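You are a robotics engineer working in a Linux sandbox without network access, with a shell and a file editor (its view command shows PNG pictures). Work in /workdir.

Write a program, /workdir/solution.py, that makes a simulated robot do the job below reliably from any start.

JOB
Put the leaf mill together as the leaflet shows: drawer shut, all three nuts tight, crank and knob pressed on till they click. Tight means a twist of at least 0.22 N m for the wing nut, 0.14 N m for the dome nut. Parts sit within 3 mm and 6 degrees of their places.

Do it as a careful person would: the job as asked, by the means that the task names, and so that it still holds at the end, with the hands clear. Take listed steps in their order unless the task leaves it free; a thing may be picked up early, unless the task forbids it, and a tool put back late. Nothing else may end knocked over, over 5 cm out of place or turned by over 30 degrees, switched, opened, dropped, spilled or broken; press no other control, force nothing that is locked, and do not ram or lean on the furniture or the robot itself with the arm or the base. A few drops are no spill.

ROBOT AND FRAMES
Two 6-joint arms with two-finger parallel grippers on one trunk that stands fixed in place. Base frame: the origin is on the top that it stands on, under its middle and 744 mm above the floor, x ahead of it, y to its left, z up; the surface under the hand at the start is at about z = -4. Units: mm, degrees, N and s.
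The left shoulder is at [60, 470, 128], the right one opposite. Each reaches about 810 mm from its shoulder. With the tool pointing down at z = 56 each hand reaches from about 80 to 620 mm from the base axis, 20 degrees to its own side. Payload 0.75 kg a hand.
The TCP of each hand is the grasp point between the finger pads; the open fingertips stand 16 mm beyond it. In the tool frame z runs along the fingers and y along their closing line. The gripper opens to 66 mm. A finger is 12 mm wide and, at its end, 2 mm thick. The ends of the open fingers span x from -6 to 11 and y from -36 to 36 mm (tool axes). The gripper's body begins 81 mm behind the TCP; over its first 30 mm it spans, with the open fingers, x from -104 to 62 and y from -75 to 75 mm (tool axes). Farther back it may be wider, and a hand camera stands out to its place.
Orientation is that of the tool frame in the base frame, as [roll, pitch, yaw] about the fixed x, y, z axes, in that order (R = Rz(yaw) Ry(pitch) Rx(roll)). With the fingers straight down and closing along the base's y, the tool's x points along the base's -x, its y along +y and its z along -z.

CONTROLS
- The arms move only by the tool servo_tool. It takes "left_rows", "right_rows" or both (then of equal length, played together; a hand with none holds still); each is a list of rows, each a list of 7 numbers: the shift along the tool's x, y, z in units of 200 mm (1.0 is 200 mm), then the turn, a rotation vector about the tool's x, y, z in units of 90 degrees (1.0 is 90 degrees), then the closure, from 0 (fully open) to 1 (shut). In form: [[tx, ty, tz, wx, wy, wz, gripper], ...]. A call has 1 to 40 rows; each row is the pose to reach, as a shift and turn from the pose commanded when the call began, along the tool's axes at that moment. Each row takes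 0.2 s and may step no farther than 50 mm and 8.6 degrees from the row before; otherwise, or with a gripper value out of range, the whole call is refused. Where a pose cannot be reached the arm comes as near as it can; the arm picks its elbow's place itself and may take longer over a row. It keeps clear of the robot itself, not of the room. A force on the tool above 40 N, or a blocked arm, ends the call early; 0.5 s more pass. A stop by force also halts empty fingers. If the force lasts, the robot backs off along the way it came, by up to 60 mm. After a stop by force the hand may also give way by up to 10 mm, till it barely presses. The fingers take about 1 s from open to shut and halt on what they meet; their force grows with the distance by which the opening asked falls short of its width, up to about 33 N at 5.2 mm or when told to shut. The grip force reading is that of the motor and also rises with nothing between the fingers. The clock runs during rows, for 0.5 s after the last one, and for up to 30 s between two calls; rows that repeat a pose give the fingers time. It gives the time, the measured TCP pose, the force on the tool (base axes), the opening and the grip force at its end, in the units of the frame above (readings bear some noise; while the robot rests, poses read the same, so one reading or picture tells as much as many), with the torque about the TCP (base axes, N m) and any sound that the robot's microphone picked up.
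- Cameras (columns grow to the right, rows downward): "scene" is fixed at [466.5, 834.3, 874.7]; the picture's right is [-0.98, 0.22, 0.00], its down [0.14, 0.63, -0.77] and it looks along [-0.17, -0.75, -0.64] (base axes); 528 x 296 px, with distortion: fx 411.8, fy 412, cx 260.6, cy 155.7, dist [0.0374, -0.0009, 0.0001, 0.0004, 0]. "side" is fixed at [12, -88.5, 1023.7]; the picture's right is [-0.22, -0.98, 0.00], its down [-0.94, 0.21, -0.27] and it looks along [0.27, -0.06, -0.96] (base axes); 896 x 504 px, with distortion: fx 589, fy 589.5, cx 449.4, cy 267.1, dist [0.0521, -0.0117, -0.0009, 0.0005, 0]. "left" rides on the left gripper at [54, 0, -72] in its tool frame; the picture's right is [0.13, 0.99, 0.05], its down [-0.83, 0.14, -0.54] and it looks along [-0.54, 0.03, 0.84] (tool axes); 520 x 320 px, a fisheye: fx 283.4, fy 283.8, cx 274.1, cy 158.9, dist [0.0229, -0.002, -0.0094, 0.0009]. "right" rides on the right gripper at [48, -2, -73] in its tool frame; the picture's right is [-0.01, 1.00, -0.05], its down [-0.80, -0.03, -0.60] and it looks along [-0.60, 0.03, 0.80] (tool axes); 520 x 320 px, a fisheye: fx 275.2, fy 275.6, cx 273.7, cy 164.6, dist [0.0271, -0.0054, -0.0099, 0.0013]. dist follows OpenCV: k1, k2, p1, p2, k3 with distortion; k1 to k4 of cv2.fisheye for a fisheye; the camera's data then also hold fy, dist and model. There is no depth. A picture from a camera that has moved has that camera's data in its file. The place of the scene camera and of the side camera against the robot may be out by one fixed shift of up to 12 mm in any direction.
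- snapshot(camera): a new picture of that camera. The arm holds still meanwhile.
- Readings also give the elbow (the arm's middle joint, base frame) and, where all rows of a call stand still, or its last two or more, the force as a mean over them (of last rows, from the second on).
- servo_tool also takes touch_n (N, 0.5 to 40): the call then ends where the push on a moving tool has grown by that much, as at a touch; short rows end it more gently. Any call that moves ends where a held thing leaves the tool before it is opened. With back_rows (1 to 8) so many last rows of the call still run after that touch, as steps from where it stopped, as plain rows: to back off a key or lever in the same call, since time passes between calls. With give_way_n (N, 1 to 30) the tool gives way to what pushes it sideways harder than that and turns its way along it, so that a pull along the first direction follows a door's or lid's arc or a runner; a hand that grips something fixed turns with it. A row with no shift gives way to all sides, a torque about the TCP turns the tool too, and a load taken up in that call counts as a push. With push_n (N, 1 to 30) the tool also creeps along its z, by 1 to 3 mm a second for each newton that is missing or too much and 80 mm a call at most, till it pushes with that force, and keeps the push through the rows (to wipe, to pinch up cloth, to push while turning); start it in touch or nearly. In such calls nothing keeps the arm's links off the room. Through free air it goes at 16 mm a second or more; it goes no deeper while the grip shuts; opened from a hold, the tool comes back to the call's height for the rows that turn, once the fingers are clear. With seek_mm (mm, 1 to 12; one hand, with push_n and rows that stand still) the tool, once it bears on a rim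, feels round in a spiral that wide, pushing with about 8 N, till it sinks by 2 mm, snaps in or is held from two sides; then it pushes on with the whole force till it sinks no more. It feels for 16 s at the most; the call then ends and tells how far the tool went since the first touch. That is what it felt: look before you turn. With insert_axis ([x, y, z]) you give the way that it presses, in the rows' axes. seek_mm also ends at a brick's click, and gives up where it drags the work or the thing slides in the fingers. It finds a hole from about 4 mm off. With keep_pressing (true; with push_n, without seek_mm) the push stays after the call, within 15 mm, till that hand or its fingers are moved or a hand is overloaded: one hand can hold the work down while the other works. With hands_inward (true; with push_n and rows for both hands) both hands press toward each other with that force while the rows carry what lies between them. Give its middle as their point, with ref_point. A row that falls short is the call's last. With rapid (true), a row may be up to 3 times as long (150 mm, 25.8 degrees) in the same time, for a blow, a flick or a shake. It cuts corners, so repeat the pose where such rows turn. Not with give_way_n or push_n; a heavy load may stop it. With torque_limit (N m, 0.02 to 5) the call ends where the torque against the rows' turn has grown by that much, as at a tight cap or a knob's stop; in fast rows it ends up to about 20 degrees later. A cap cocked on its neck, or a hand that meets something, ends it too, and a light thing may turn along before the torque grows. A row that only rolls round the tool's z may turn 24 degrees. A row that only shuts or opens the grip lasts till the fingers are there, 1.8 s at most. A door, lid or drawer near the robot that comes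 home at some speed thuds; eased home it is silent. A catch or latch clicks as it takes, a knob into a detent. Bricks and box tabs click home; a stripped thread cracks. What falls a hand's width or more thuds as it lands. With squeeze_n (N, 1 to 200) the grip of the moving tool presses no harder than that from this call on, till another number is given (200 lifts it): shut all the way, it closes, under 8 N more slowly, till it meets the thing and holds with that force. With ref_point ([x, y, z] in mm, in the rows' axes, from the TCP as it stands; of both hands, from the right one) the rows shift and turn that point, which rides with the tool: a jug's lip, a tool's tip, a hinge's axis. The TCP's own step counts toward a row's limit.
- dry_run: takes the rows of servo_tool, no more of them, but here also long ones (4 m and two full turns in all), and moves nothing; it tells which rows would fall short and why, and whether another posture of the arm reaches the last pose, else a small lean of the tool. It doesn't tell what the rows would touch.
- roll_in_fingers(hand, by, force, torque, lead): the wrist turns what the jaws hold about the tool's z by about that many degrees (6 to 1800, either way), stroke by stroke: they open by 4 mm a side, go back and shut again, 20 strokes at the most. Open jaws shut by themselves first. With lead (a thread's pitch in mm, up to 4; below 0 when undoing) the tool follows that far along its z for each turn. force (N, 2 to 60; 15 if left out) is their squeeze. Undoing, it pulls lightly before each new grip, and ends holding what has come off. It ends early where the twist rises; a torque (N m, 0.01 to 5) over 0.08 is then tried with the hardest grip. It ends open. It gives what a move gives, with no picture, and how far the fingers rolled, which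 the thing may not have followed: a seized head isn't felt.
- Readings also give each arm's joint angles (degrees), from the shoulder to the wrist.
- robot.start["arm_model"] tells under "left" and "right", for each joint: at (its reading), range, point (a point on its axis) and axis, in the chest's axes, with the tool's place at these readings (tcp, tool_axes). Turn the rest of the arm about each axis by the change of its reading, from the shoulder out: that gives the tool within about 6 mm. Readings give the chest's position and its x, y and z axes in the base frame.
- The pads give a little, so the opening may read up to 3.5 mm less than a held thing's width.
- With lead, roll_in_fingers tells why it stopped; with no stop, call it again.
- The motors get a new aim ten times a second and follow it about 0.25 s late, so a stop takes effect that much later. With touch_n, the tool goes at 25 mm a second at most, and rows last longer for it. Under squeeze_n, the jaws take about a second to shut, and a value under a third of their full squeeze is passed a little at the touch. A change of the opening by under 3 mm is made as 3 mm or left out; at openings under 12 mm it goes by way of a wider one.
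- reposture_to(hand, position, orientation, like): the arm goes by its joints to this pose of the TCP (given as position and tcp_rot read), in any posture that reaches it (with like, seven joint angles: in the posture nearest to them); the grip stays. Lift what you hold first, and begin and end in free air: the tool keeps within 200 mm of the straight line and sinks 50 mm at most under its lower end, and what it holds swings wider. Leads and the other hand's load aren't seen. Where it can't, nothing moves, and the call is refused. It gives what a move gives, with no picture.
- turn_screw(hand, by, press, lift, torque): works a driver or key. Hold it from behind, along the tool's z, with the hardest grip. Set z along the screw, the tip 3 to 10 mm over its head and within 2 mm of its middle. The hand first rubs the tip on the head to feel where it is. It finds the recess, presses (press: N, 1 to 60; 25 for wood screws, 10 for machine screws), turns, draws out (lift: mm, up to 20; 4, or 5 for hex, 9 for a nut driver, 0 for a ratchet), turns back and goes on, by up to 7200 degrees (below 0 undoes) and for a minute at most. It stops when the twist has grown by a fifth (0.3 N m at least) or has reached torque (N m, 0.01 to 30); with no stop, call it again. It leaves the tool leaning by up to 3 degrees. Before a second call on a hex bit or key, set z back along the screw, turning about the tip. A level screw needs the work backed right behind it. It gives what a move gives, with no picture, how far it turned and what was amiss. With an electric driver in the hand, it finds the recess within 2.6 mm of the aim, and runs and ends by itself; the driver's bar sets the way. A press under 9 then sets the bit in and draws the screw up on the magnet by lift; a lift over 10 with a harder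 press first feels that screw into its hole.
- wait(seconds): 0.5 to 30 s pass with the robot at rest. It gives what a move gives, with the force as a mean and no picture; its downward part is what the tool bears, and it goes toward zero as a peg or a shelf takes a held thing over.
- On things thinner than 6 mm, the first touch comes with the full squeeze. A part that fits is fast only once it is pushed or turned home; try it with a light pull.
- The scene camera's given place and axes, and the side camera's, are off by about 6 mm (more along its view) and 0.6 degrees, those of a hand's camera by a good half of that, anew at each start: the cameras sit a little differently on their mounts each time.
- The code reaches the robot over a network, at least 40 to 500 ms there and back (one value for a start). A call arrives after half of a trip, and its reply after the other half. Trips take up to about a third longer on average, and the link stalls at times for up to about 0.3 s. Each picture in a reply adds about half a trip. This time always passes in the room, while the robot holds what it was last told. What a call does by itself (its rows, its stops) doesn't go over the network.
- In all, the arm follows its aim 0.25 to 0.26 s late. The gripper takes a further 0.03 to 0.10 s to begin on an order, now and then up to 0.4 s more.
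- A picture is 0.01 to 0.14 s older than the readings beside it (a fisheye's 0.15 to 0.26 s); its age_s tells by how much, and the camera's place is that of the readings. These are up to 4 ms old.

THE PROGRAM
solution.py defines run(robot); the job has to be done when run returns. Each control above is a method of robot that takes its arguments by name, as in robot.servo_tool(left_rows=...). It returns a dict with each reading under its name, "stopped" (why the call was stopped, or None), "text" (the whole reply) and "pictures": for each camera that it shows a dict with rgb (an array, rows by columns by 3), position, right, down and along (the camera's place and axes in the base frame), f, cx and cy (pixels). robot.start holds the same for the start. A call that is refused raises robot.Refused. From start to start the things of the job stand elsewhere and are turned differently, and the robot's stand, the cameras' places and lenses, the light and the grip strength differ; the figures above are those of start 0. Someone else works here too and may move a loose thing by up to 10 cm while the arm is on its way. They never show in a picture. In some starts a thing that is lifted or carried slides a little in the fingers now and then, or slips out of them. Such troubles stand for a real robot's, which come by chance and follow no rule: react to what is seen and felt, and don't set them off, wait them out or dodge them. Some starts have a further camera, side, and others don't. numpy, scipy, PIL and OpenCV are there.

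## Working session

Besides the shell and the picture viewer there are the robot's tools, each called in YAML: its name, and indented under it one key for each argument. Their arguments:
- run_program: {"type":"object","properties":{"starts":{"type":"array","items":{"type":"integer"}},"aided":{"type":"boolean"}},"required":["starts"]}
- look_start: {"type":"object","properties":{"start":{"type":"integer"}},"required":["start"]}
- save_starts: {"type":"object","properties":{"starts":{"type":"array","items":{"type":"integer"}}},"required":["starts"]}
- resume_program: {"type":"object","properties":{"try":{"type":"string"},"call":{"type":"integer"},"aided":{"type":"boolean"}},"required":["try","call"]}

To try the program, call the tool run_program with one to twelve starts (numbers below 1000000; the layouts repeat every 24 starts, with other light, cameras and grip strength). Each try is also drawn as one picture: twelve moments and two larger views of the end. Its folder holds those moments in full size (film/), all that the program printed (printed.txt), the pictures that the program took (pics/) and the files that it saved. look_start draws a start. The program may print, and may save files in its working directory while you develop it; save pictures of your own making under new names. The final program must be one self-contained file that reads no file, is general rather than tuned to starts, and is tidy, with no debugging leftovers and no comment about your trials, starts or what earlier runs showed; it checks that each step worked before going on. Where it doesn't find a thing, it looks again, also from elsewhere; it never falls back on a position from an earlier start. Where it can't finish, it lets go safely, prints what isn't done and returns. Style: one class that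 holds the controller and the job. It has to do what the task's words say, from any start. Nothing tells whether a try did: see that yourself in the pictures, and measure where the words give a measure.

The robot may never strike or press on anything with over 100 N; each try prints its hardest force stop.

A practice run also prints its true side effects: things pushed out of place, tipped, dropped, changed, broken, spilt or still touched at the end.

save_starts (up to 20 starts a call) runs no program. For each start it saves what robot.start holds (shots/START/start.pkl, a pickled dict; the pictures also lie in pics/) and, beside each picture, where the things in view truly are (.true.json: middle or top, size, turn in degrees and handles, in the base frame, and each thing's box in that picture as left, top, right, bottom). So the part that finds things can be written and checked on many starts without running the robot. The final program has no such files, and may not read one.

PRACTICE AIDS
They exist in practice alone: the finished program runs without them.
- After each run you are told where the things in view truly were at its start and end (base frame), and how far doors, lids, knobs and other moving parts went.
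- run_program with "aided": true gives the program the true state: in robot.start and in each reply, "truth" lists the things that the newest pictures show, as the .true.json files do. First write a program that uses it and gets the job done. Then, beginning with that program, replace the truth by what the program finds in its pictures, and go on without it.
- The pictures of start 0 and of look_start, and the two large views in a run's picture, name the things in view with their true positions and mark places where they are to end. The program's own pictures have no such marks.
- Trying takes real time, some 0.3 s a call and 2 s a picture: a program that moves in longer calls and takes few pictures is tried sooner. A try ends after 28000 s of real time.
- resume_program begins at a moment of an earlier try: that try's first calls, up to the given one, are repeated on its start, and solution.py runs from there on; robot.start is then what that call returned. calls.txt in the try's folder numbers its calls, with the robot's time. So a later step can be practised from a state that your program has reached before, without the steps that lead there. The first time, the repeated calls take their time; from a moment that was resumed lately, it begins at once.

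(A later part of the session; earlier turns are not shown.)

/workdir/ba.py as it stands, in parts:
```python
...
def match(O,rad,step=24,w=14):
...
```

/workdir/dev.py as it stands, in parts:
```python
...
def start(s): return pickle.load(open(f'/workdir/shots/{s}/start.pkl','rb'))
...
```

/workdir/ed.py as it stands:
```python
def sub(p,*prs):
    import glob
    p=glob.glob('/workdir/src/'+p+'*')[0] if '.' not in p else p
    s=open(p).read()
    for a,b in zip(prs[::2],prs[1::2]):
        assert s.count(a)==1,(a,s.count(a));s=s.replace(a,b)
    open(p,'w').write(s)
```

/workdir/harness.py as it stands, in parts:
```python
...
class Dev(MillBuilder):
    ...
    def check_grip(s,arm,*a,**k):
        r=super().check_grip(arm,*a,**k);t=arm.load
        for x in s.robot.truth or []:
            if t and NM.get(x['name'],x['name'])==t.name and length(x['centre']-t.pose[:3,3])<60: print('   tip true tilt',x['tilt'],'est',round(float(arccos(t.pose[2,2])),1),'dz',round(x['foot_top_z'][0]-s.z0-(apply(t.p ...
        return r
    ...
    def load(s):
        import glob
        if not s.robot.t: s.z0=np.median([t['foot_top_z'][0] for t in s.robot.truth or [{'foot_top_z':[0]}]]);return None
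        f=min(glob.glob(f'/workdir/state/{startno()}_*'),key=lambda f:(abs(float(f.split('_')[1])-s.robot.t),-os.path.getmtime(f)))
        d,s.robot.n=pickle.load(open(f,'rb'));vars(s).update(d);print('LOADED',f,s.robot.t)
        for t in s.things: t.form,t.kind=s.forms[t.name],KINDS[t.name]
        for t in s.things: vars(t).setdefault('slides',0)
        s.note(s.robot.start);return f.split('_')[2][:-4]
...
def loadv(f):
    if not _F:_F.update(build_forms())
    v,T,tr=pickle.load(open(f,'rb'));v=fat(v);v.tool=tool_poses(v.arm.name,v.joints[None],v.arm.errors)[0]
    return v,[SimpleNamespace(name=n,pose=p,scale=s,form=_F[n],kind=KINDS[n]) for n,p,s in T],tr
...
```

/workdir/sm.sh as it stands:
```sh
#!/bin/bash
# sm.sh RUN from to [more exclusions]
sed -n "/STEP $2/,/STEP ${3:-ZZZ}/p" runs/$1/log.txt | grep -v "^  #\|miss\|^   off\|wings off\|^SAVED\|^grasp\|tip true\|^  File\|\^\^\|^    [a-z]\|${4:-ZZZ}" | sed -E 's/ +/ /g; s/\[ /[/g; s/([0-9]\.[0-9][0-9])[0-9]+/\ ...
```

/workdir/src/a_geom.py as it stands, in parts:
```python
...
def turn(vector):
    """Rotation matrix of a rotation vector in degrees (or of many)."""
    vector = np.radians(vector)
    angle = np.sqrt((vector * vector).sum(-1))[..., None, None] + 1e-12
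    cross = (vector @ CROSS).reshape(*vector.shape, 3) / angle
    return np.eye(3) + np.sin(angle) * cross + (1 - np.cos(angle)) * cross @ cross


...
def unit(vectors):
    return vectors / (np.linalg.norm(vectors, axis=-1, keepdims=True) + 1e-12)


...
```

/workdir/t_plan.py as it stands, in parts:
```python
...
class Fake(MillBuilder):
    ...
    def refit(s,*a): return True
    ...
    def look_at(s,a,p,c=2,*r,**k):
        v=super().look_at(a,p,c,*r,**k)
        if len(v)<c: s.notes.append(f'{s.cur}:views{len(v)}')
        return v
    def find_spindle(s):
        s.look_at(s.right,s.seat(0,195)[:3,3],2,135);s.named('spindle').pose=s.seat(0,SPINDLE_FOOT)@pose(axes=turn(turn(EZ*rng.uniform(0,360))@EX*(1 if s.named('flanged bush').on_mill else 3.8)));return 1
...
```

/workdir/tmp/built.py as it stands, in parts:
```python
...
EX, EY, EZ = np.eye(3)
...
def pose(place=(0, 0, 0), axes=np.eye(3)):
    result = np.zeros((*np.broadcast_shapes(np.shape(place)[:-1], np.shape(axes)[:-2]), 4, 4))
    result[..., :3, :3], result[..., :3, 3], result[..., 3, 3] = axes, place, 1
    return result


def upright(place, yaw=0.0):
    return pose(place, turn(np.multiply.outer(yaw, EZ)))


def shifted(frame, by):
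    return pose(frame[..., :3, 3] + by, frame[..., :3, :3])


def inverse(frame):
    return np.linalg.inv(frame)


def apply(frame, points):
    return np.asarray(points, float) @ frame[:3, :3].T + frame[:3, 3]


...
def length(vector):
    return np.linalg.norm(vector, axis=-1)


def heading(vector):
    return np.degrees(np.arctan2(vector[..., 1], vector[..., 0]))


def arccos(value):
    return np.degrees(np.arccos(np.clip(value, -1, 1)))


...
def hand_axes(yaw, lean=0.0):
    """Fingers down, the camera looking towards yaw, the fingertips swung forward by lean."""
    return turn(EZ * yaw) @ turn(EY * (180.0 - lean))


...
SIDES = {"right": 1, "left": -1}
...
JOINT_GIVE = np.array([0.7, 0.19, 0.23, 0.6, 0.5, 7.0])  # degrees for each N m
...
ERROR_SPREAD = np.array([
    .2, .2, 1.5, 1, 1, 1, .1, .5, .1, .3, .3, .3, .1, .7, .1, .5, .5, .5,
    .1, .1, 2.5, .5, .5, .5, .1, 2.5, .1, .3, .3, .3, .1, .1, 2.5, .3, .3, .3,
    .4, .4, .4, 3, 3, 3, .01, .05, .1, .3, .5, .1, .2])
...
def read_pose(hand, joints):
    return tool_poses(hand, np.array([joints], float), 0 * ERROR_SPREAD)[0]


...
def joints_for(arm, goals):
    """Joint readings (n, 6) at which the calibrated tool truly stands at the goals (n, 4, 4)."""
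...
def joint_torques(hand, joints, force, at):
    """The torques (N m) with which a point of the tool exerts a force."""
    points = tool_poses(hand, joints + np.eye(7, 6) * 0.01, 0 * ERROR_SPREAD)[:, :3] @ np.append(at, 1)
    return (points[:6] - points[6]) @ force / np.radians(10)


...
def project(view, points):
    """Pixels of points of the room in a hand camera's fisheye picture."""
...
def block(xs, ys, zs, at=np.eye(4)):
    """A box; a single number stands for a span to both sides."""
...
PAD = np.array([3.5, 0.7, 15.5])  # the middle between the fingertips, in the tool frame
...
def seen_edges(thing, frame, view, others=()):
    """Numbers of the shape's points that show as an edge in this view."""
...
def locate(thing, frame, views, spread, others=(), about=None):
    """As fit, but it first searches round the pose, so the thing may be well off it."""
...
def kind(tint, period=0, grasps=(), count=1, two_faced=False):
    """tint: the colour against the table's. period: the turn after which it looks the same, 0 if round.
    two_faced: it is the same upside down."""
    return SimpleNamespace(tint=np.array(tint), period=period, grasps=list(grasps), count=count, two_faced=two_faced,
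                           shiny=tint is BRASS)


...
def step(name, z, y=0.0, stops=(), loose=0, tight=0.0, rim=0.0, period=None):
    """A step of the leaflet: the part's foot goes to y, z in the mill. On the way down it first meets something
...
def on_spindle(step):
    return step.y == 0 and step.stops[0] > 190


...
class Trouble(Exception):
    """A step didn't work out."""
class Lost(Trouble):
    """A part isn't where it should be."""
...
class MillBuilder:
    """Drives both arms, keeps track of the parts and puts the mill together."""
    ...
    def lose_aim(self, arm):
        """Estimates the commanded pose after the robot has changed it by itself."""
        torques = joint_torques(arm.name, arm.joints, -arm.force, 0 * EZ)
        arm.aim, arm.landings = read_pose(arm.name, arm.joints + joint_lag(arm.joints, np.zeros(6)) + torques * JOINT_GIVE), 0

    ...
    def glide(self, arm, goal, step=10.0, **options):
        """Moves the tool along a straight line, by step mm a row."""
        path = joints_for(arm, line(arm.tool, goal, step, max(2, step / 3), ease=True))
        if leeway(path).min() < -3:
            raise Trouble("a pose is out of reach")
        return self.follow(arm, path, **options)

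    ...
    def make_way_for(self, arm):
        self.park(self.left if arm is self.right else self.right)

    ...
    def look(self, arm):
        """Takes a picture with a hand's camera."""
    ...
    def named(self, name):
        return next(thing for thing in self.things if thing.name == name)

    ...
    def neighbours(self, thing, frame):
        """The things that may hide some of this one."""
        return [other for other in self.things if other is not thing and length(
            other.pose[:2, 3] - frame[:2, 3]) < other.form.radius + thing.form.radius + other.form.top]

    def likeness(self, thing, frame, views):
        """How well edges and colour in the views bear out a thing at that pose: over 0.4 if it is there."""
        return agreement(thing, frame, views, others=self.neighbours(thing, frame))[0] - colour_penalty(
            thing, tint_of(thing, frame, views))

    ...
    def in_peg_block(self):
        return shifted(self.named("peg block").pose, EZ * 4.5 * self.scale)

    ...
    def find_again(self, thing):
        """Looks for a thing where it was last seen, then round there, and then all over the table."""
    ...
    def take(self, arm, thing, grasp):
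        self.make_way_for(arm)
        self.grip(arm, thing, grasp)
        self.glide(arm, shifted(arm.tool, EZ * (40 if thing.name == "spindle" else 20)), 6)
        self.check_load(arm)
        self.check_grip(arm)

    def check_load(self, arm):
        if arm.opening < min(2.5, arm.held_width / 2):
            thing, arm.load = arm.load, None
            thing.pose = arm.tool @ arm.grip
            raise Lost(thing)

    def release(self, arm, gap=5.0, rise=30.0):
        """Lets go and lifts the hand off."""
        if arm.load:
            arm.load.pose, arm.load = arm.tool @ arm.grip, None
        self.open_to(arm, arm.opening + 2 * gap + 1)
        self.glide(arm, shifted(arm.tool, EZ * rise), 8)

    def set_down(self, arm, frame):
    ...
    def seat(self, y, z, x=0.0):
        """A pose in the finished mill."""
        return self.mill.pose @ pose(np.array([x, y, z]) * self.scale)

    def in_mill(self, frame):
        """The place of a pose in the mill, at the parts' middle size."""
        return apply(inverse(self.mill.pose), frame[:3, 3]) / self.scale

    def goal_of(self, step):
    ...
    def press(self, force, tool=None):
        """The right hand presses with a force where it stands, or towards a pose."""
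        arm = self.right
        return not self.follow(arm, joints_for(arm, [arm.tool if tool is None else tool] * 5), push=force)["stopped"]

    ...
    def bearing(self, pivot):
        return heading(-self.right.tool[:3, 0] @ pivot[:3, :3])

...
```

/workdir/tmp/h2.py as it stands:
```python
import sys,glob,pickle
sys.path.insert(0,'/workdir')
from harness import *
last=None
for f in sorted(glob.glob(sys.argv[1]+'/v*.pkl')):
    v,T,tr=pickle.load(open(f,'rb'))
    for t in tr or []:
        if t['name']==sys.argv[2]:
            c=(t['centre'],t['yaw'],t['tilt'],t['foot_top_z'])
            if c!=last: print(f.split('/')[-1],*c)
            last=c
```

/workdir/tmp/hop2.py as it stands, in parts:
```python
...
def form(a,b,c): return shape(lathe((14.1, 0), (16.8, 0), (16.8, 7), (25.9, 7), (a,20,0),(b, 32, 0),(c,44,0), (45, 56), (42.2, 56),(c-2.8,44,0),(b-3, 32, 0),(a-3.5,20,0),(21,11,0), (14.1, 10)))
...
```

View /workdir/tmp/a.png

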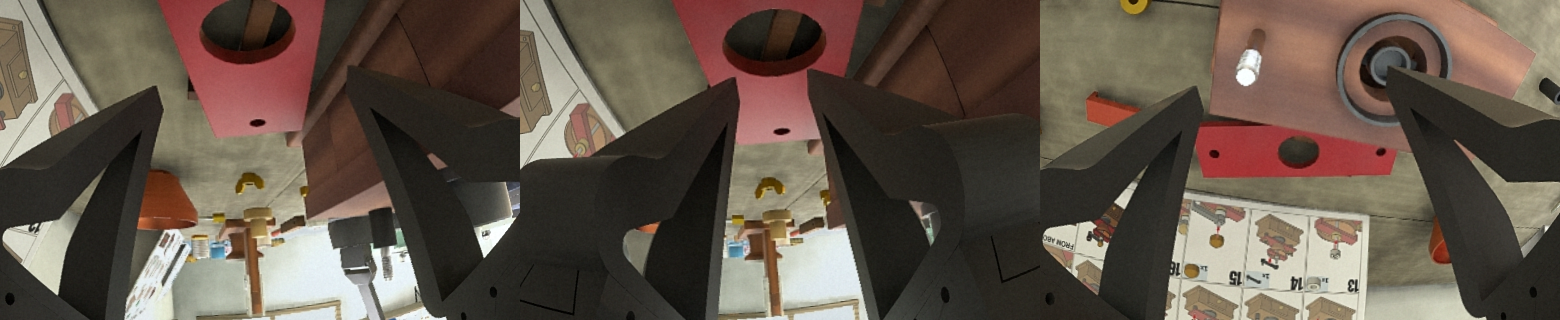

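```bash
cd /workdir; python - <<'E'
import sys;sys.path.insert(0,'/workdir')
from harness import *
import glob
ims=[]
for s in (30,31,35,36):
    F=sorted(glob.glob(f'runs/041_start{s}/v*.pkl'))
    v,T,tr=pickle.load(open(F[0],'rb'));P=[p for n,p,c in T if n=='clamp plate'][0];best=None
    for f in F:
        v,T,tr=pickle.load(open(f,'rb'))
        if [p for n,p,c in T if n=='clamp plate'][0][2,3]<60: continue
        px=project(v,P[:3,3]);d=v.pose[:3,3]-P[:3,3]
        sc=length(d)+abs(px[0]-270)+3*abs(px[1]-70)+2*length(d[:2])-v.opening
        if best is None or sc<best[0]: best=sc,v
    v=best[1];im=cv2.resize(v.rgb,None,fx=1.5,fy=1.5)
    cv2.polylines(im,[(project(v,apply(P,np.array([[28,89,0],[28,0,0],[28,-89,0],[-28,-89,0],[-28,0,0],[-28,89,0]])))*1.5).astype(np.int32)],True,(0,255,255));ims.append(im)
cv2.imwrite('tmp/a.png',np.vstack([np.hstack(ims[:2]),np.hstack(ims[2:])])[...,::-1])
E
```

```text
(no output)
```

View /workdir/tmp/a.png

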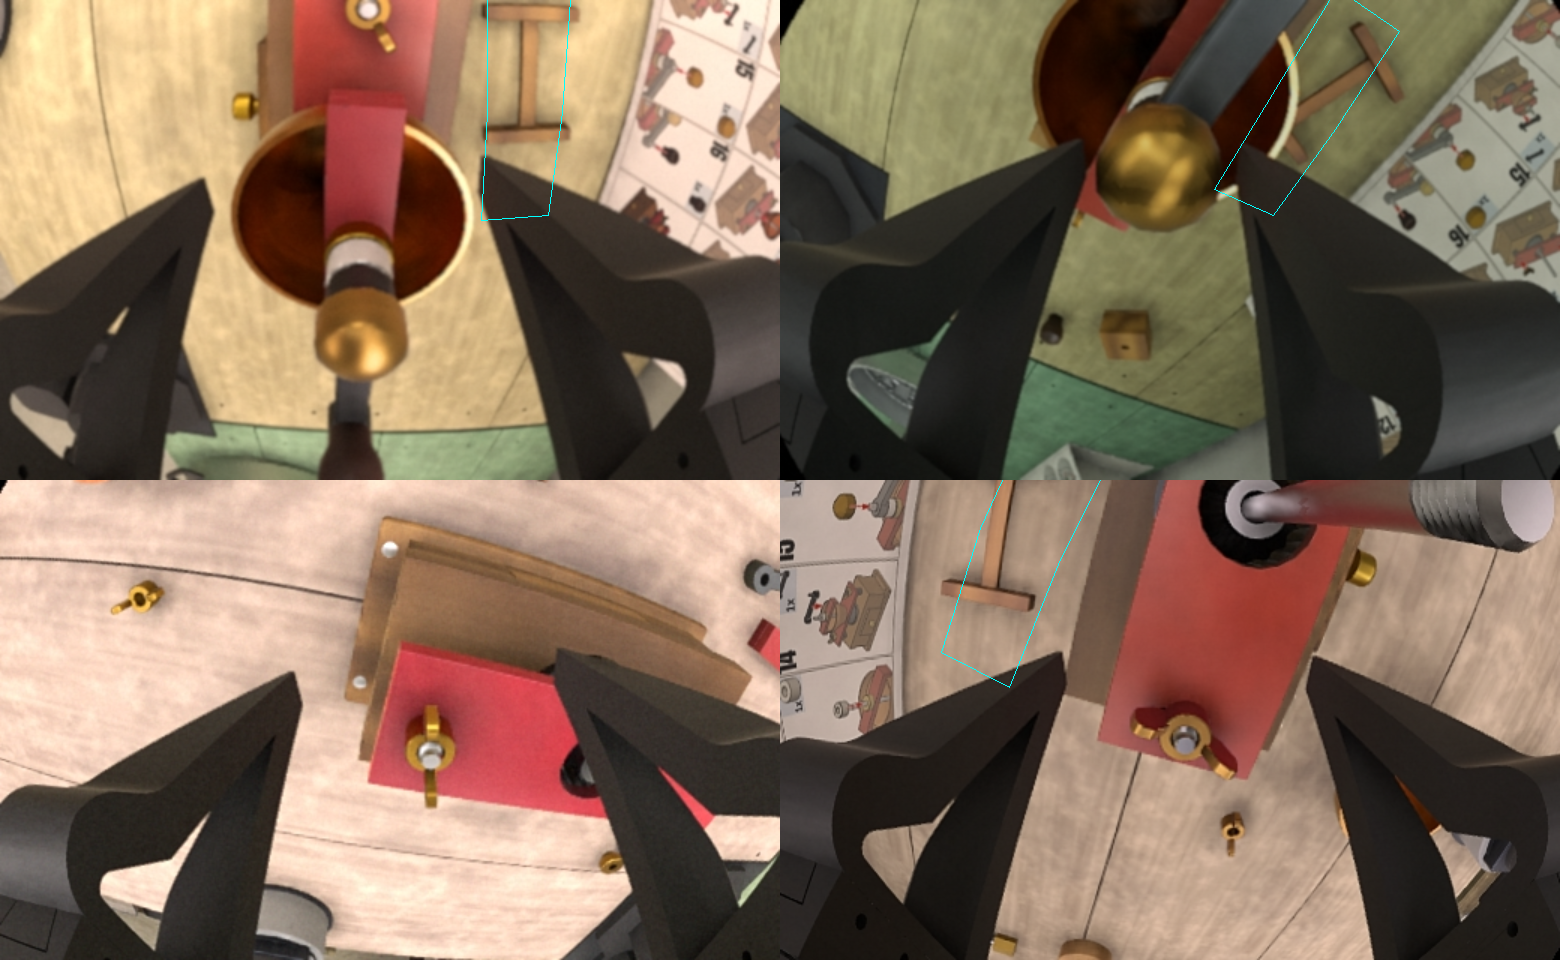

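```bash
cd /workdir; rm -rf tmp/src_v3; cp -r src tmp/src_v3
python - <<'E'
from ed import sub
sub('z1',
'''name=name, errors=0 * ERROR_SPREAD, closure=0.0, load=None, grip=None, busy=False, mounts=[]) for name in SIDES]''',
'''name=name, errors=0 * ERROR_SPREAD, closure=0.0, load=None, grip=None, slipped=False, busy=False, mounts=[])
            for name in SIDES]''',
'''            if reply["cut"]:
                self.lose_aim(arm)
                break''',
'''            arm.slipped |= "left the tool" in reply["text"]
            if reply["cut"]:
                self.lose_aim(arm)
                break''',
'''            pressed = 0 if push is None else JOINT_GIVE * joint_torques(arm.name, joints, push * count / len(path), PAD)
''',
'''            pressed = 0 if push is None else JOINT_GIVE * joint_torques(arm.name, joints, push * count / len(path), PAD)
            pressed /= max(1, length((read_pose(arm.name, joints + pressed) - read_pose(arm.name, joints))[:3, 3]) / 42)
''',
'''            gain = max(0.3, 1 / arm.landings) * min(1, (2 + 8 / arm.landings) / length(miss[:3, 3]))
''',
'''            gain = max(0.3, 1 / arm.landings) * min(1, (2 + 8 / arm.landings) / length(miss[:3, 3]))
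            if length(miss[:3, 3]) > 8 > length(arm.force):
                gain, arm.landings = 1, 0
''',
'''                raise Trouble("the hand came down on something")
''',
'''                raise Trouble("the hand came down on something")
        if length((goal - arm.tool)[:3, 3]) > 8:
            raise Trouble("the hand doesn't get to its place")
''')
sub('z2',
'''            results.append((self.likeness(thing, frame, near) + (quality - 0.5) / 2, frame))
''',
'''            merit = self.likeness(thing, frame, near) + quality / 2 + 0.08 * (frame[2, 2] > 0.99) - 0.55
            results.append((merit * sum(len(seen_edges(thing, frame, view)) for view in near) / max(1, len(near)), merit, frame))
''',
'''        results.sort(key=lambda result: -result[0])
        print("likely", thing.name, *[f"{l:.2f}{f[:2, 3].round()}" for l, f in results[:2]]) #D
        return [frame for _, frame in results]
''',
'''        # Of several ways to rest, the one that explains the most edges wins.
        results.sort(key=lambda result: -max(result[:2]) if len(rests) > 1 else -result[1])
        print("likely", thing.name, *[f"{l:.2f}{f[:2, 3].round()}{arccos(f[2, 2]):.0f}" for _, l, f in results[:2]]) #D
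        return [frame for *_, frame in results]
''',
'''        thing.on_mill = length((last - self.goal_of(step))[:2, 3]) < 15 and step.name != "drawer"
''',
'''        thing.on_mill = length((last - self.goal_of(step))[:2, 3]) < 15 and step.name != "drawer"
''',
'''        """Sees how the load sits in the fingers. A small part that has slid is hard to judge, so it is taken anew."""
        thing, view, pads, held = arm.load, self.look(arm), arm.tool @ pose(PAD - 4 * EZ), arm.tool @ arm.grip
        play = {"hopper": [1.5, 0.7, 0.7, 2, 2.5, 6], "drawer": [1.5, 0.4, 0.3, 0.3, 1, 1]}.get(
            thing.name, [1.5, 0.4, 0.15, 0.3, 0.5, 1.0 * bool(thing.kind.period)])
        (firm, quality), (loose, loose_quality) = (locate(thing, held, [view], spread, about=pads)
                                                   for spread in (play, np.maximum(play, [3, 0, 3, 0, 8, 0])))
        small = max(thing.form.radius, thing.form.top) < 40
        shift = (inverse(pads) @ firm @ inverse(held) @ pads)[0, 3]
        slid = loose_quality > quality + 0.12 + 0.12 * small or abs(shift) > 1.8
        thing.pose = loose if slid else firm
''',
'''        """Sees how the load sits in the fingers. Its weight may have drawn it down, or round if it is held
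        off its middle. A small part that has slid is hard to judge, so it is taken anew."""
        thing, view, pads, held = arm.load, self.look(arm), arm.tool @ pose(PAD - 4 * EZ), arm.tool @ arm.grip
        play = {"hopper": [1.5, 0.7, 0.7, 2, 2.5, 6], "drawer": [1.5, 0.4, 0.3, 0.3, 1, 1], "spindle": [0, 0.4, 0, 0.3, 0, 0]
                }.get(thing.name, [1.5, 0.4, 0.15, 0.3, 0.5, 1.0 * bool(thing.kind.period)])
        middle, small = thing.form.middle * thing.scale, max(thing.form.radius, thing.form.top) < 40
        plumb = upright(pads[:3, 3], heading(pads[:3, 1]) - 90)
        swing = 8 * (abs(apply(inverse(plumb) @ held, middle)[0]) > 10)
        firm, quality = locate(thing, held, [view], play, about=pads)
        loose, loose_quality = locate(thing, shifted(held, EZ * -2), [view], np.maximum(play, [0, 0, 3, 0, swing, 0]), about=plumb)
        sunk = (apply(firm, middle) - apply(loose, middle))[2]
        slid = sunk > 1 and loose_quality > quality + 0.18 + 0.06 * small
        thing.pose = loose if slid else firm
''',
'round(shift, 1)','round(sunk, 1)',
)
sub('z3',
'''        arm.load, arm.grip, arm.held_width = thing, inverse(arm.tool) @ thing.pose, arm.opening
''',
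'''        arm.load, arm.grip, arm.held_width, arm.slipped = thing, inverse(arm.tool) @ thing.pose, arm.opening, False
''',
'''        if abs(arm.opening - width + 0.8) > 2.5:
            raise Trouble(f"the {thing.name} isn't between the fingers")
''',
'''        if abs(arm.opening - width + 0.8) > 2.5:
            raise Trouble(f"the {thing.name} isn't between the fingers") if len(thing.tried) % 2 else Lost(thing)
''',
'''        self.glide(arm, shifted(arm.tool, EZ * (40 if thing.name == "spindle" else 20)), 6)
        self.check_load(arm)
        self.check_grip(arm)
''',
'''        for _ in range(2 if thing.name == "spindle" else 1):
            self.glide(arm, shifted(arm.tool, EZ * 20), 6)
            self.check_load(arm)
            self.check_grip(arm)
''',
'''        if arm.opening < min(2.5, arm.held_width / 2):''','''        if arm.slipped or arm.opening < min(2.5, arm.held_width / 2):''',
'''                        self.take(arm, thing, grasp)
                        self.set_down(arm, frame)
                        return
''',
'''                        self.take(arm, thing, grasp)
                        self.set_down(arm, frame)
                        if start[2, 2] < 0.99:
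                            self.find_again(thing)
                        return
''',
'''        if quality < 0.15:
            raise Lost(thing)
''',
'''        if quality < (0.15 if step.name in ("dome nut", "knob") else 0.25 - 0.02 * step.tries):
            raise Lost(thing)
''',
'''        self.press(0 * EZ)
        self.release(arm, 4, 3)
''',
'''        if step.name == "spindle" and self.in_mill(arm.tool @ arm.grip)[2] < step.z - 3 - step.tries / 2:
            thing.on_mill, step.tries = False, step.tries + 1
            self.glide(arm, shifted(arm.tool, EZ * 40), 6)
            raise Trouble("the spindle has gone down beside its bearing")
        self.press(0 * EZ)
        self.release(arm, 4, 3)
''',
'''        for force in (8, 16, 25):
            if not self.press(self.mill.pose[:3, 0] * force, end):''',
'''        for force in (8, 15, 25)[:2 + step.tries]:
            if not self.press(self.mill.pose[:3, 0] * force, end):''',
)
E
for s in 30 31 33 35 36; do ./sm.sh 041_start$s spindle cone | grep 'grip spindle' | cut -c1-150; done; grep -h 'pressed' runs/041_start3[0156]/log.txt | awk '$2>=30{print $2,$3}' | sort | awk '{a[$1]=a[$1]" "$2}END{for(k in a)print k,a[k]}'
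python - <<'E'
import sys;sys.path.insert(0,'/workdir')
from lib import *
a=SimpleNamespace(name='right',errors=0*ERROR_SPREAD,joints=np.array([30,20,60,0,100,0.]))
for p in [(356,-75,90),(356,-75,200),(292,-209,90),(320,-130,190)]:
    j=joints_for(a,[pose(p,hand_axes(50,0))])[0]
    print(p,[length((read_pose('right',j+JOINT_GIVE*joint_torques('right',j,F,PAD))-read_pose('right',j))[:3,3]).round() for F in (-EZ*30,-EZ*39,EX*25)])
E
```

```text
grip spindle 0.4 0.41 0.3 [0.36 -0.34 0. ] [0.02 0.02 0. ]
grip spindle 0.46 0.46 0.6 [0.59 -0.09 -0. ] [-0.01 -0. -0. ]  pressed 5 [0.2 -0.1 0.7]
grip spindle 0.48 0.49 -0.1 [0.01 -0.16 -0. ] [-0.07 0.05 -0. ]
grip spindle 0.41 0.42 0.2 [0.08 -0.19 0. ] [-0.02 -0.08 -0. ]  pressed 5 [0.9 1. 0.8]
grip spindle 0.44 0.47 0.5 [0.6 -0.18 -0. ] [0.08 0.07 -0. ]
grip spindle 0.4 0.47 -0.2 [-0.17 0.05 -0.01] [-0.02 0.03 0. ]  pressed 5 [0.3 1.4 0.7]
grip spindle 0.56 0.56 0.2 [-0.25 -0.18 0.02] [-0.14 -0.29 0. ]
grip spindle 0.47 0.51 0.3 [0.45 -0.03 0.01] [0.01 0.1 -0. ]  pressed 5 [-0. -0.3 0.9]
grip spindle 0.56 0.57 -1 [-0.31 -0.59 -0.03] [-0.05 0.41 0. ]
grip spindle 0.46 0.48 0.7 [0.61 -0.01 -0.01] [0.07 -0.08 -0. ]  pressed 5 [1.2 1. 1.7]
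30  25.6 26.7 29.0 30.4 30.8 31.0 32.8 33.0 33.1 34.7 35.9 38.1
33  29.4 29.5 30.9 33.8 38.7
36  32.0 37.6
39  36.3
(356, -75, 90) [np.float64(36.0), np.float64(46.0), np.float64(69.0)]
(356, -75, 200) [np.float64(34.0), np.float64(45.0), np.float64(69.0)]
(292, -209, 90) [np.float64(24.0), np.float64(31.0), np.float64(38.0)]
(320, -130, 190) [np.float64(29.0), np.float64(38.0), np.float64(54.0)]
```

```bash
cd /workdir; python - <<'E'
from ed import sub
sub('z1','[:3, 3]) / 42)','[:3, 3]) / 48)')
sub('z3','step.z - 3 - step.tries / 2','step.z - 2.2 - step.tries / 2')
E
cat > tmp/tg.py <<'E'
import sys;sys.path.insert(0,'/workdir')
from harness import *
import glob,io,contextlib,collections
R=collections.defaultdict(list)
for f in sorted(glob.glob('runs/041_start3[01356]/v*held.pkl')):
    v,T,tr=loadv(f);t=T[0];P=t.pose;o=[]
    for dz in (0,3,6):
        t.slides=9;t.on_mill=False
        a=SimpleNamespace(load=t,tool=v.tool,grip=inverse(v.tool)@shifted(P,EZ*dz))
        m=SimpleNamespace(look=lambda a:v,show=lambda *a:0);s=io.StringIO()
        with contextlib.redirect_stdout(s): MillBuilder.check_grip(m,a)
        o.append(('S' if 'SLID' in s.getvalue() else '')+'%.0f'%length((t.pose-P)[:2,3])+'%+.0f'%(t.pose-P)[2,3])
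    R[t.name].append(o)
for k,L in R.items():
    print(k[:6],' | '.join(' '.join(x[i] for x in L[:10]) for i in range(3)).replace('+0','').replace('-0',''))
E
time python tmp/tg.py
```

```text
flange 0 0 0 0 0 0 0 0 0 0 | 2+3 2+3 2+3 1+3 1+3 1+3 2+3 0+3 2+3 1+3 | S0+1 S0+1 3+6 S1+1 3+6 3+6 3+6 0+6 3+6 3+6
drawer 0 0+1 0 0 0 0 0 0 0 0 | 0+3 0+3 S0 0+2 0+2 0+2 1+3 0+2 0+2 0+2 | 1+5 3+7 S0 S0 1+5 1+5 1+5 1+5 1+5 1+5
foot b 0 0 0 0 0 0 0 0 0 0 | 1+3 1+3 1+3 1+3 2+3 1+3 1+3 1+3 1+3 1+3 | 3+6 3+6 2+6 3+6 4+6 2+6 2+6 2+6 2+6 2+6
spindl 0 0 0 0 0 0 0 0 0 0 | 0+3 0+3 0+3 0+3 0+3 0+3 0+3 0+3 0+3 0+3 | 0+6 0+6 0+6 0+6 0+6 0+6 0+6 0+6 0+6 0+6
cone b 0 0 0 0 0 0 0 0 0 0 | 3+2 2+2 2+2 3+2 2+2 2+2 2+2 2+2 3+2 2+2 | 3+5 3+5 3+5 3+5 5+4 2+5 5+4 3+5 2+5 2+5
ring b 0 0 0 0 0 0 0 0 0 0 | 3+1 S0 S0 1+2 1+2 2+2 3+1 3+1 1+2 2+1 | S0 S0 S0 S0 3+4 3+5 S0 S0 1+5 S0
spacer 0 0 0 0 0 0 0 0 0 0 | 1+3 1+3 1+3 1+3 1+3 1+3 1+3 1+3 1+3 1+3 | S0+1 S0 S0+1 S0 S0 3+6 S0+1 2+6 2+6 S1+1
clamp  0 0 0 0 0 0 0 0 0 | 2+2 2+2 S1 S0 2+4 S0 2+2 S0 2+2 | S0 S0 S1 S0 1+6 S0 S0 S0 S0
wing n 0 0 0 0 0 0 0 0 0 0 | 1+3 2+3 2+3 1+3 2+3 2+3 2+3 1+3 2+3 2+3 | 3+6 3+6 3+6 3+6 3+6 3+6 3+6 3+6 3+6 3+6
hopper 0 1 0 0 0 0 0 0 0 0 | 0 0+1 0+1 0 0 0 0 0 1 0 | S0 4+3 2+1 4+3 S0 1 S0 S0 S0 S0
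bearin 0 0 0 0 0 0 0 0 | 2+3 2+3 2+3 2+3 S0 S1+1 2+3 S1+1 | S0 S1+1 S0 S1+1 S0 S1+1 4+6 S1+1
nylon  0 0 0 0 0 0 0 0 | 1+3 1+3 1+3 1+3 1+3 1+3 2+3 1+3 | 3+6 2+6 3+6 2+6 2+6 2+6 4+6 2+6
crank 0 0 0 0 0 0 0 0 | 2+3 2+3 2+3 2+3 2+3 1+3 S0 S0 | S0 S1+1 4+6 S0 S0 3+6 S0 S0
dome n 0 0 0 0 0 0 0 0 0 | 1+3 1+3 S0 S0 1+3 1+3 2+3 S0+1 1+3 | S0 2+6 S0 S0 2+6 2+6 4+6 S0+1 5+6
knob 0 0 0 0 0 0 0 0 | 1+3 2+3 1+3 2+3 1+3 1+3 2+3 2+3 | 3+6 3+6 S1+1 3+6 S1+2 3+6 3+6 3+6
real	0m33.128s
user	0m32.477s
sys	0m0.380s
```

```bash
cd /workdir; python - <<'E'
import glob,re,numpy as np,collections
Q=collections.defaultdict(list)
for d in sorted(glob.glob('runs/041_start*')):
    prev=''
    for l in open(d+'/log.txt'):
        m=re.match(r'grip ([a-z ]+) ([\d.]+) ([\d.]+) ([-\d.]+)',l)
        if m: Q[m[1]].append((float(m[4]),float(m[3])-float(m[2]),prev=='w'))
        if l.startswith(('width','grip ')): prev=l[0]
for k,v in Q.items():
    v=np.array(v);a,b=v[v[:,2]>0],v[v[:,2]==0];print(k,len(v),'first',np.percentile(a[:,0],[0,10,50,90,100]).round(1),'second',np.percentile(b[:,0],[0,50,100]).round(1))
E
```

```text
drawer 22 first [-0.4 -0.3 -0.   1.   1.1] second [-0.2  0.1  0.6]
foot bearing 26 first [-0.7 -0.3 -0.   0.4  0.5] second [-0.1  0.2  0.7]
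spindle 18 first [-1.  -0.7  0.2  0.5  0.5] second [-0.2  0.4  1.3]
cone burr 16 first [-0.4 -0.2 -0.1  0.3  0.3] second [-0.1  0.   0.1]
ring burr 25 first [-0.8 -0.3  0.   3.1  3.9] second [-0.3  0.1  0.3]
flanged bush 15 first [-0.2 -0.1  0.2  0.4  0.5] second [0.1 0.1 0.2]
spacer 32 first [-0.5 -0.3 -0.   0.2  0.4] second [-0.2 -0.   0.1]
clamp plate 9 first [-1.  -0.6  0.2  0.4  0.5] second [0.  0.2 0.3]
wing nut 29 first [-0.6 -0.4  0.   0.6  1.3] second [-0.4  0.2  0.8]
hopper 14 first [-0.8 -0.8 -0.   0.7  0.7] second [-0.4 -0.1  0.4]
bearing bar 10 first [-0.2 -0.2 -0.   0.2  0.4] second [0.1 0.1 0.3]
nylon collar 10 first [-0.5 -0.4  0.   0.2  0.2] second [-0.1  0.2  0.3]
crank 10 first [-0.4 -0.3  0.   0.1  0.1] second [0.1 0.1 0.1]
dome nut 13 first [-0.4 -0.2  0.2  0.5  0.5] second [0.  0.  0.1]
knob 14 first [-2.8 -1.1 -0.   0.4  0.9] second [-0.2 -0.   0. ]
```

```bash
cd /workdir; python - <<'E'
from ed import sub
sub('z2',
'''        """Sees how the load sits in the fingers. Its weight may have drawn it down, or round if it is held
        off its middle. A small part that has slid is hard to judge, so it is taken anew."""''',
'''        """Sees how the load sits in the fingers. Its weight may have drawn it down, which looks much like
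        a shift towards the camera, or round if it is held off its middle."""''',
'''        loose, loose_quality = locate(thing, shifted(held, EZ * -2), [view], np.maximum(play, [0, 0, 3, 0, swing, 0]), about=plumb)
        sunk = (apply(firm, middle) - apply(loose, middle))[2]
        slid = sunk > 1 and loose_quality > quality + 0.18 + 0.06 * small
''',
'''        spread = [play[0] / 4, play[1], 3, play[3], play[4] + swing, play[5]]
        loose, loose_quality = locate(thing, shifted(held, EZ * -2), [view], spread, about=plumb)
        sunk, shift = (apply(firm, middle) - apply(loose, middle))[2], (inverse(pads) @ firm @ inverse(held) @ pads)[0, 3]
        slid = sunk > 1 and loose_quality - quality > (-0.03 if abs(shift) > 1 else 0.18 + 0.06 * small)
''',
'''        thing.slides += slid
        if slid and small and thing.slides < 3 and not thing.on_mill:
            raise Trouble(f"the {thing.name} has slid in the fingers")
''','',
'on_mill=False, tried=[], slides=0)','on_mill=False, tried=[])',
'round(sunk, 1)','round(shift, 1), round(sunk, 1)')
E
python tmp/tg.py
```

```text
flange 0 0 0 0 0 0 0 0 0 0 | S0 S0 S0 S0+1 S0+1 S0+1 S0+1 0+3 S0+1 S1+1 | S0 S0 S0+1 S0+1 S0+1 S0+1 S0+1 0+6 S0+1 S1+1
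drawer 0 0+1 0 0 0 0 0 0 0 0 | 0+3 0+3 S0 0+2 0+2 0+2 1+3 0+2 0+2 0+2 | 1+5 S1+3 S0 S0 S0 S0 S0 1+5 1+5 1+5
foot b 0 0 0 0 0 0 0 0 0 0 | S0 1+3 S0 S0+1 S0 S0 S0 S0 S0+1 S0 | S0 S0+1 S0 S0+1 S0 S0 S0+1 S0+1 S0+1 S0+1
spindl 0 0 0 0 0 0 0 0 0 0 | 0+3 0+3 0+3 0+3 0+3 0+3 0+3 0+3 0+3 0+3 | 0+6 0+6 0+6 0+6 0+6 0+6 0+6 0+6 0+6 0+6
cone b 0 0 0 0 0 0 0 0 0 0 | S0 S0 S0 S0 S1 S0 S0 S0 S0 S0 | S0 S0 S0 S0 S0 S0 S0 S0 S0 S0
ring b 0 0 0 0 0 0 0 0 0 0 | S0 S0 S0 S0 S0 S0 S0 S0 S0 2+1 | S0 S0 S0 S0 S0 S0 S0 S0 S0 S0
spacer 0 0 0 0 0 0 0 0 0 0 | S0 S0 S0 S0 S0 S0 S0 S0 S0 S0+1 | S0+1 S0 S0 S0 S0 S0 S0+1 S0 S0 S0+1
clamp  0 0 0 0 0 0 0 0 0 | S0 S0 S1 S0 2+4 S0 S0 S0 S0 | S0 S0 S1 S0 1+6 S0 S0 S0 S0
wing n 0 0 0 0 0 0 0 0 0 0 | S0+1 S0+1 S0+1 S0+1 S0+1 S0+1 S0+1 S0 S0+1 S0+1 | S0+1 S0+1 S0+1 S0+2 S0+1 S0+1 S0+1 S0+1 S0+1 S0+1
hopper 0 1 0 0 0 0 0 0 0 0 | 0 0+1 0+1 0 0 0 0 0 1 0 | S0 S1 2+1 4+3 S0 1 S0 S0 S0 S0
bearin 0 0 0 0 0 0 0 0 | S0 S0+1 S0 S0+1 S0 S0+1 S0+1 S0+1 | S0 S0+1 S0 S0+1 S0 S0+1 S1+1 S0+1
nylon  0 0 0 0 0 0 0 0 | S0 S0 S0+1 S0+1 1+3 S0 S0 S0 | S0 S0+1 S0+1 S0+1 2+6 S0+1 S0 S0+1
crank 0 0 0 0 0 0 0 0 | S0 S0 S0 S0 S0 S0 S0 S0 | S0 S0 S0 S0 S0 S0 S0 S0
dome n 0 0 0 0 0 0 0 0 0 | S0 S0 S0 S0 S0+1 S0+1 S0 S0+1 S0+1 | S0 S0+1 S0 S0 S0+1 S0+1 S0+1 S0+1 S0+1
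knob 0 0 0 0 0 0 0 0 | S0+1 S0+1 S1+1 S0+1 S1+1 S0+1 S1+1 S1+1 | S0+1 S0+1 S1+1 S0+1 S1+1 S0+1 S1+1 S0+1
```

```bash
cd /workdir; python - <<'E'
import json,glob
for s in range(24):
    seen=set()
    for f in glob.glob(f'/workdir/shots/{s}/pics/*.true.json'):
        d=json.load(open(f))
        for t in (d if isinstance(d,list) else d.get('things',d)):
            if t['name']=='spindle': seen.add(t.get('tilt'))
    print(seen,end=' ')
E
echo; for s in 26 30 31 32 33 35 36 37 38; do python tmp/h2.py runs/041_start$s spindle | head -3 | tr '\n' ' ' | sed 's/\.0//g; s/.pkl//g'; echo; done
```

```text
{0} {0} {0} {0} {0} {0} {0} {0} {0} {2} {0} {0} {0} {0} {2} {0} {0} {0} {0} {0} {2} {0} {2} {0} 
v001_pre [494, -383, 66] 95 0 [-6, 138] v030_spin [317, -118, 73] 140 23 [5, 141] v037_seat [309, -110, 70] 123 29 [4, 135] 
v001_pre [571, -329, 71] 43 0 [-1, 142] v016_held [572, -328, 108] 44 0 [36, 180] v017_held [338, -86, 158] 113 0 [86, 230] 
v001_pre [472, -402, 73] 39 0 [1, 145] v022_held [472, -402, 114] 40 0 [42, 186] v023_held [349, -111, 161] 79 0 [90, 233] 
v001_pre [513, -389, 65] 141 0 [-4, 133] v031_spin [315, -105, 68] 141 29 [6, 131] 
v001_pre [487, -464, 73] -110 2 [-2, 149] v022_held [488, -463, 112] -110 1 [36, 187] v023_held [344, -120, 166] -64 1 [91, 242] 
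v001_pre [470, -448, 72] 132 0 [1, 143] v013_held [470, -449, 111] 132 0 [40, 182] v014_held [331, -129, 161] 168 0 [90, 232] 
v001_pre [301, -501, 81] 116 0 [3, 160] v014_held [301, -500, 120] 116 0 [42, 199] v015_held [322, -158, 176] -176 0 [97, 254] 
v001_pre [484, -548, 70] 91 0 [-3, 143] 
v001_pre [498, -467, 67] -99 2 [-5, 138] 
```

```bash
cd /workdir; python - <<'E'
from ed import sub
sub('z1',
'''        if push is None and not reply["cut"]:
            arm.landings += 1
            miss = inverse(read_pose(arm.name, last)) @ arm.read
            gain = max(0.3, 1 / arm.landings) * min(1, (2 + 8 / arm.landings) / length(miss[:3, 3]))
            if length(miss[:3, 3]) > 8 > length(arm.force):
                gain, arm.landings = 1, 0
''',
'''        miss = inverse(read_pose(arm.name, last)) @ arm.read
        astray = length(miss[:3, 3]) > (8 if push is None else 15) and length(arm.force) < 8
        if (push is None or astray) and not reply["cut"]:
            arm.landings = 0 if astray else arm.landings + 1
            gain = 1 if astray else max(0.3, 1 / arm.landings) * min(1, (2 + 8 / arm.landings) / length(miss[:3, 3]))
''',
'''        tree = cKDTree(np.vstack([apply(self.mill.pose, LEAFLET), *more] + [
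            apply(thing.pose, thing.form.skin * thing.scale) for thing in self.things if thing is not left_out]),
            balanced_tree=False)
''',
'''        skins = [apply(thing.pose, thing.form.skin * thing.scale) for thing in self.things if thing is not left_out]
        tree = cKDTree(np.vstack([*skins, *more]), balanced_tree=False)
''',
'''            return np.minimum(tree.query(placed, distance_upper_bound=most)[0].min(-1), most)
''',
'''            leaflet = off_leaflet(apply(inverse(self.mill.pose), placed))
            return np.minimum(np.minimum(tree.query(placed, distance_upper_bound=most)[0], leaflet).min(-1), most)
''')
sub('e_',
'''# The leaflet leans behind the mill; these points, in the mill's frame, keep the hands off it.
LEAFLET = np.array([(200 + 0.55 * z, y, z) for y in np.arange(-255, 230, 6.0) for z in np.arange(0, 290, 6.0)])
''',
'''
def off_leaflet(points):
    """How far points in the mill's frame stay from the leaflet, which leans behind the mill."""
    x, y, z = np.moveaxis(points, -1, 0)
    return np.max([0.88 * (200 + 0.55 * z - x), np.abs(y + 15) - 240, z - 290], axis=0)
''')
sub('z2',
'''            there = self.refit(self.named("peg block"), views)
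            thing.pose = pose(self.in_peg_block()[:3, 3], thing.pose[:3, :3])
            return there
''',
'''            there = self.refit(self.named("peg block"), views)
            waist = apply(self.in_peg_block(), EZ * 14)
            way = unit(apply(thing.pose, EZ * 130) - waist)
            thing.pose = pose(waist - 14 * way, turn(np.degrees(np.cross(thing.pose[:3, 2], way))) @ thing.pose[:3, :3])
            return there
''',
'''        thing.on_mill, spot = False, np.append(last[:2, 3], self.table)
''',
'''        thing.on_mill, spot = False, np.append(last[:2, 3], self.table)
        if thing.name == "spindle" and self.find_spindle() > 0.2:
            return
''',
'''        """Sees how the spindle leans in its foot bearing."""
        spindle, views = self.named("spindle"), self.look_at(self.right, self.seat(0, 195)[:3, 3], 2, 135)
        old = spindle.pose #D
        spindle.pose, quality = locate(spindle, self.seat(0, SPINDLE_FOOT), views, [0.2, 0.2, 0.05, 2.5, 2.5, 0],
                                       self.neighbours(spindle, spindle.pose))
''',
'''        """Sees how the spindle leans in its foot bearing or its peg block. Returns the share of its edges matched."""
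        spindle = self.named("spindle")
        foot, play = (self.seat(0, SPINDLE_FOOT), 0.2) if spindle.on_mill else (self.in_peg_block(), 1)
        self.make_way_for(self.right)
        views = self.look_at(self.right, apply(foot, EZ * 133 * self.scale), 2, 135)
        old = spindle.pose #D
        spindle.pose, quality = locate(spindle, foot, views, [play, play, 0.05, 2.5, 2.5, 0], self.neighbours(spindle, foot))
''')
sub('z3',
'''        if on_spindle(step) and not thing.on_mill:
            self.find_spindle()
''',
'''        if (on_spindle(step) or step.name == "spindle") and not thing.on_mill:
            self.find_spindle()
''')
E
sed -i 's/^DROP=.*/DROP=()/' dev_steps.py; sed -i "/setdefault('slides'/d" harness.py; grep -n LEAFLET -r src *.py; sed -n '/^def apply/,/^def /p' src/a_geom.py | head -5; cat t_plan.py; time python t_plan.py 1 9 2>&1 | tail -12 | cut -c1-300
```

```text
def apply(frame, points):
    return np.asarray(points, float) @ frame[:3, :3].T + frame[:3, 3]


def unit(vectors):
from harness import *
import io,contextlib
F=build_forms()
import lib; lib.nearest_views=lambda *a:[];lib.build_forms=lambda:F;lib.locate=lambda t,f,*a,**k:(f,1)
from scipy.interpolate import RegularGridInterpolator as RG
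KO=RG(([-15,0,20,35],[0,25,90,145,165,181]),[[121,138,180,205,205,205],[135,155,176,172,166,166],[205,200,183,148,131,131],[240,230,186,142,128,128]])
class Fake(MillBuilder):
    def __init__(s,n):
        st=pickle.load(open(f'shots/{n}/start.pkl','rb'));super().__init__(SimpleNamespace(start=st,Refused=ZeroDivisionError))
        A,s.table,_,_=pickle.load(open(f'data/survey{n}.pkl','rb'));s.notes=[];s.cur='';s.rowsn=0
        for a,b in zip(s.arms,A): a.errors=b.errors;s.set(a,joints_for(a,[PARKED[a.name]])[0])
        for nm,p,c in pickle.load(open(f'data/things{n}.pkl','rb')):
            s.scale=c;t=s.new_thing(nm);t.pose=p;s.things.append(t)
        s.mill=s.things[0];s.plate_rest=apply(s.named("clamp plate").pose, table_grid((-55, -80), (56, 81), 10, 0).reshape(-1, 3));s.assign_parts()
    def set(s,a,j): a.joints=np.array(j);a.tool=tool_poses(a.name,a.joints[None],a.errors)[0]
    def follow(s,a,path,**k):
        path=np.array(path);l=leeway(path).min();s.rowsn+=len(path)
        if a.closure<1: a.opening=66-66*a.closure
        if l<0: s.notes.append(f'{s.cur}:lee{l:.0f}j{np.minimum(path-JOINT_RANGE[0],JOINT_RANGE[1]-path).min(0).argmin()+1}{a.name[0]}@{sys._getframe(2).f_code.co_name}')
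        P=hand_points(a.opening);T=tool_poses(a.name,path[::2],a.errors);c=s.room(a.load)(T,P[P[:,2]<-30],6).min()
        if c<2.5: s.notes.append(f'{s.cur}:hit{c:.1f}@{sys._getframe(2).f_code.co_name}')
        if not all(s.is_allowed(a,t,103) for t in T[T[:,2,3]<90]): s.notes.append(f'{s.cur}:body@{sys._getframe(2).f_code.co_name}')
        s.set(a,path[-1]);s.clicked=sys._getframe(2).f_code.co_name in("press_home","fit_knob") and sys._getframe(1).f_code.co_name=="press" or s.clicked;return {'stopped':None}
    def open_to(s,a,o): a.closure=1-o/66;a.opening=min(66,o) or s.w
    def grip(s,a,t,g): s.w=g.width*t.scale;super().grip(a,t,g)
    def look(s,a): return None
    def show(s,*a):pass
    def tell(s,*a):pass
    def refit(s,*a): return True
    def likeness(s,*a): return 1
    def check_grip(s,a): pass
    def stroke(s,st,p,t): s.sweep(p,-110);st.snug+=1;s.w=25.5*s.scale;return st.snug>2
    def is_allowed(s,a,t,r=110):
        p=(apply(t,PAD)-shoulder(a.name))*[1,1,0];y=abs(wrapped(heading(-t[:3,0])-heading(p)));l=np.clip(90-arccos(t[:3,2]@unit(-t[:3,0]*[1,1,0])),-15,35)
        return length(p)-(r-105)>KO([l,y])[0]
    def look_at(s,a,p,c=2,*r,**k):
        v=super().look_at(a,p,c,*r,**k)
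        if len(v)<c: s.notes.append(f'{s.cur}:views{len(v)}')
        return v
    def find_spindle(s):
        s.look_at(s.right,s.seat(0,195)[:3,3],2,135);s.named('spindle').pose=s.seat(0,SPINDLE_FOOT)@pose(axes=turn(turn(EZ*rng.uniform(0,360))@EX*(1 if s.named('flanged bush').on_mill else 3.8)));return 1
    def measure(s,t,sp,yaw=None,about=None):
        s.look_at(s.right,apply(t.pose,t.form.middle*[1,1,1.7]*t.scale),2,120+t.form.radius/2,yaw)
        if t.name in('foot bearing','ring burr','flanged bush','crank','knob'): t.pose[2,3]=s.goal_of(next(x for x in s.steps if x.thing is t))[2,3]
        if 'nut' in t.name: t.pose[2,3]=s.seat(0,107.7 if 'wing' in t.name else 196)[2,3]
        return 1
    def twist(s): b=s.named('bearing bar');b.pose=b.pose@upright((0,0,0),9)
    def move_aside(s,st):
        p=st.thing.pose[:2,3].round();super().move_aside(st);s.notes.append(f'>{st.name.split()[-1][:4]}'+('' if p[1]>0 else 'R'))
if __name__=='__main__':
  for n in map(int,sys.argv[1:]):
    rng=np.random.default_rng(n);m=Fake(n);t0=time.process_time()
    with contextlib.redirect_stdout(open(f'tmp/plan{n}.txt','w')):
        for st in m.steps:
            m.cur=st.name.split()[-1]
            try: {"drawer": m.fit_drawer, "wing nut": m.fit_wing_nut, "dome nut":m.fit_dome_nut,"knob": lambda st:(m.fit_knob(st),m.twist(),m.straighten())}.get(st.name,m.mount)(st)
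            except Trouble as e:
                m.notes.append(f'!!{st.name}: {e} @{[f.name for f in traceback.extract_tb(e.__traceback__)][-3:]}');st.thing.pose=m.seat(st.y,st.z,FRONT*(st.name=='drawer'));st.thing.on_mill=True;m.right.load=m.left.load=None
    print(n,f'{time.process_time()-t0:.0f}s',*dict.fromkeys(m.notes),flush=True)
1 21s >bearR >spac >platR >nut >nutR >hopp >bush >collR nut:hit0.1@stroke
9 18s >bearR >spac >nut >hopp nut:hit0.5@stroke
real	0m41.092s
user	0m40.461s
sys	0m0.314s
```

```bash
cd /workdir; cp dev_steps.py solution.py; df -h . | tail -1; free -m | head -2; (nohup sh -c 'while true; do echo $(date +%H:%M) $(cat /sys/fs/cgroup/memory.current 2>/dev/null) $(ps -eo rss= | awk "{s+=\$1}END{print int(s/1024)}"); sleep 60; done' > tmp/mem.log 2>&1 &) ; sleep 1; cat tmp/mem.log
```

```text
/dev/vda        252G  5.7G   76G   7% /
               total        used        free      shared  buff/cache   available
Mem:            3984         374        2839          13        1016        3610
03:37 63
```

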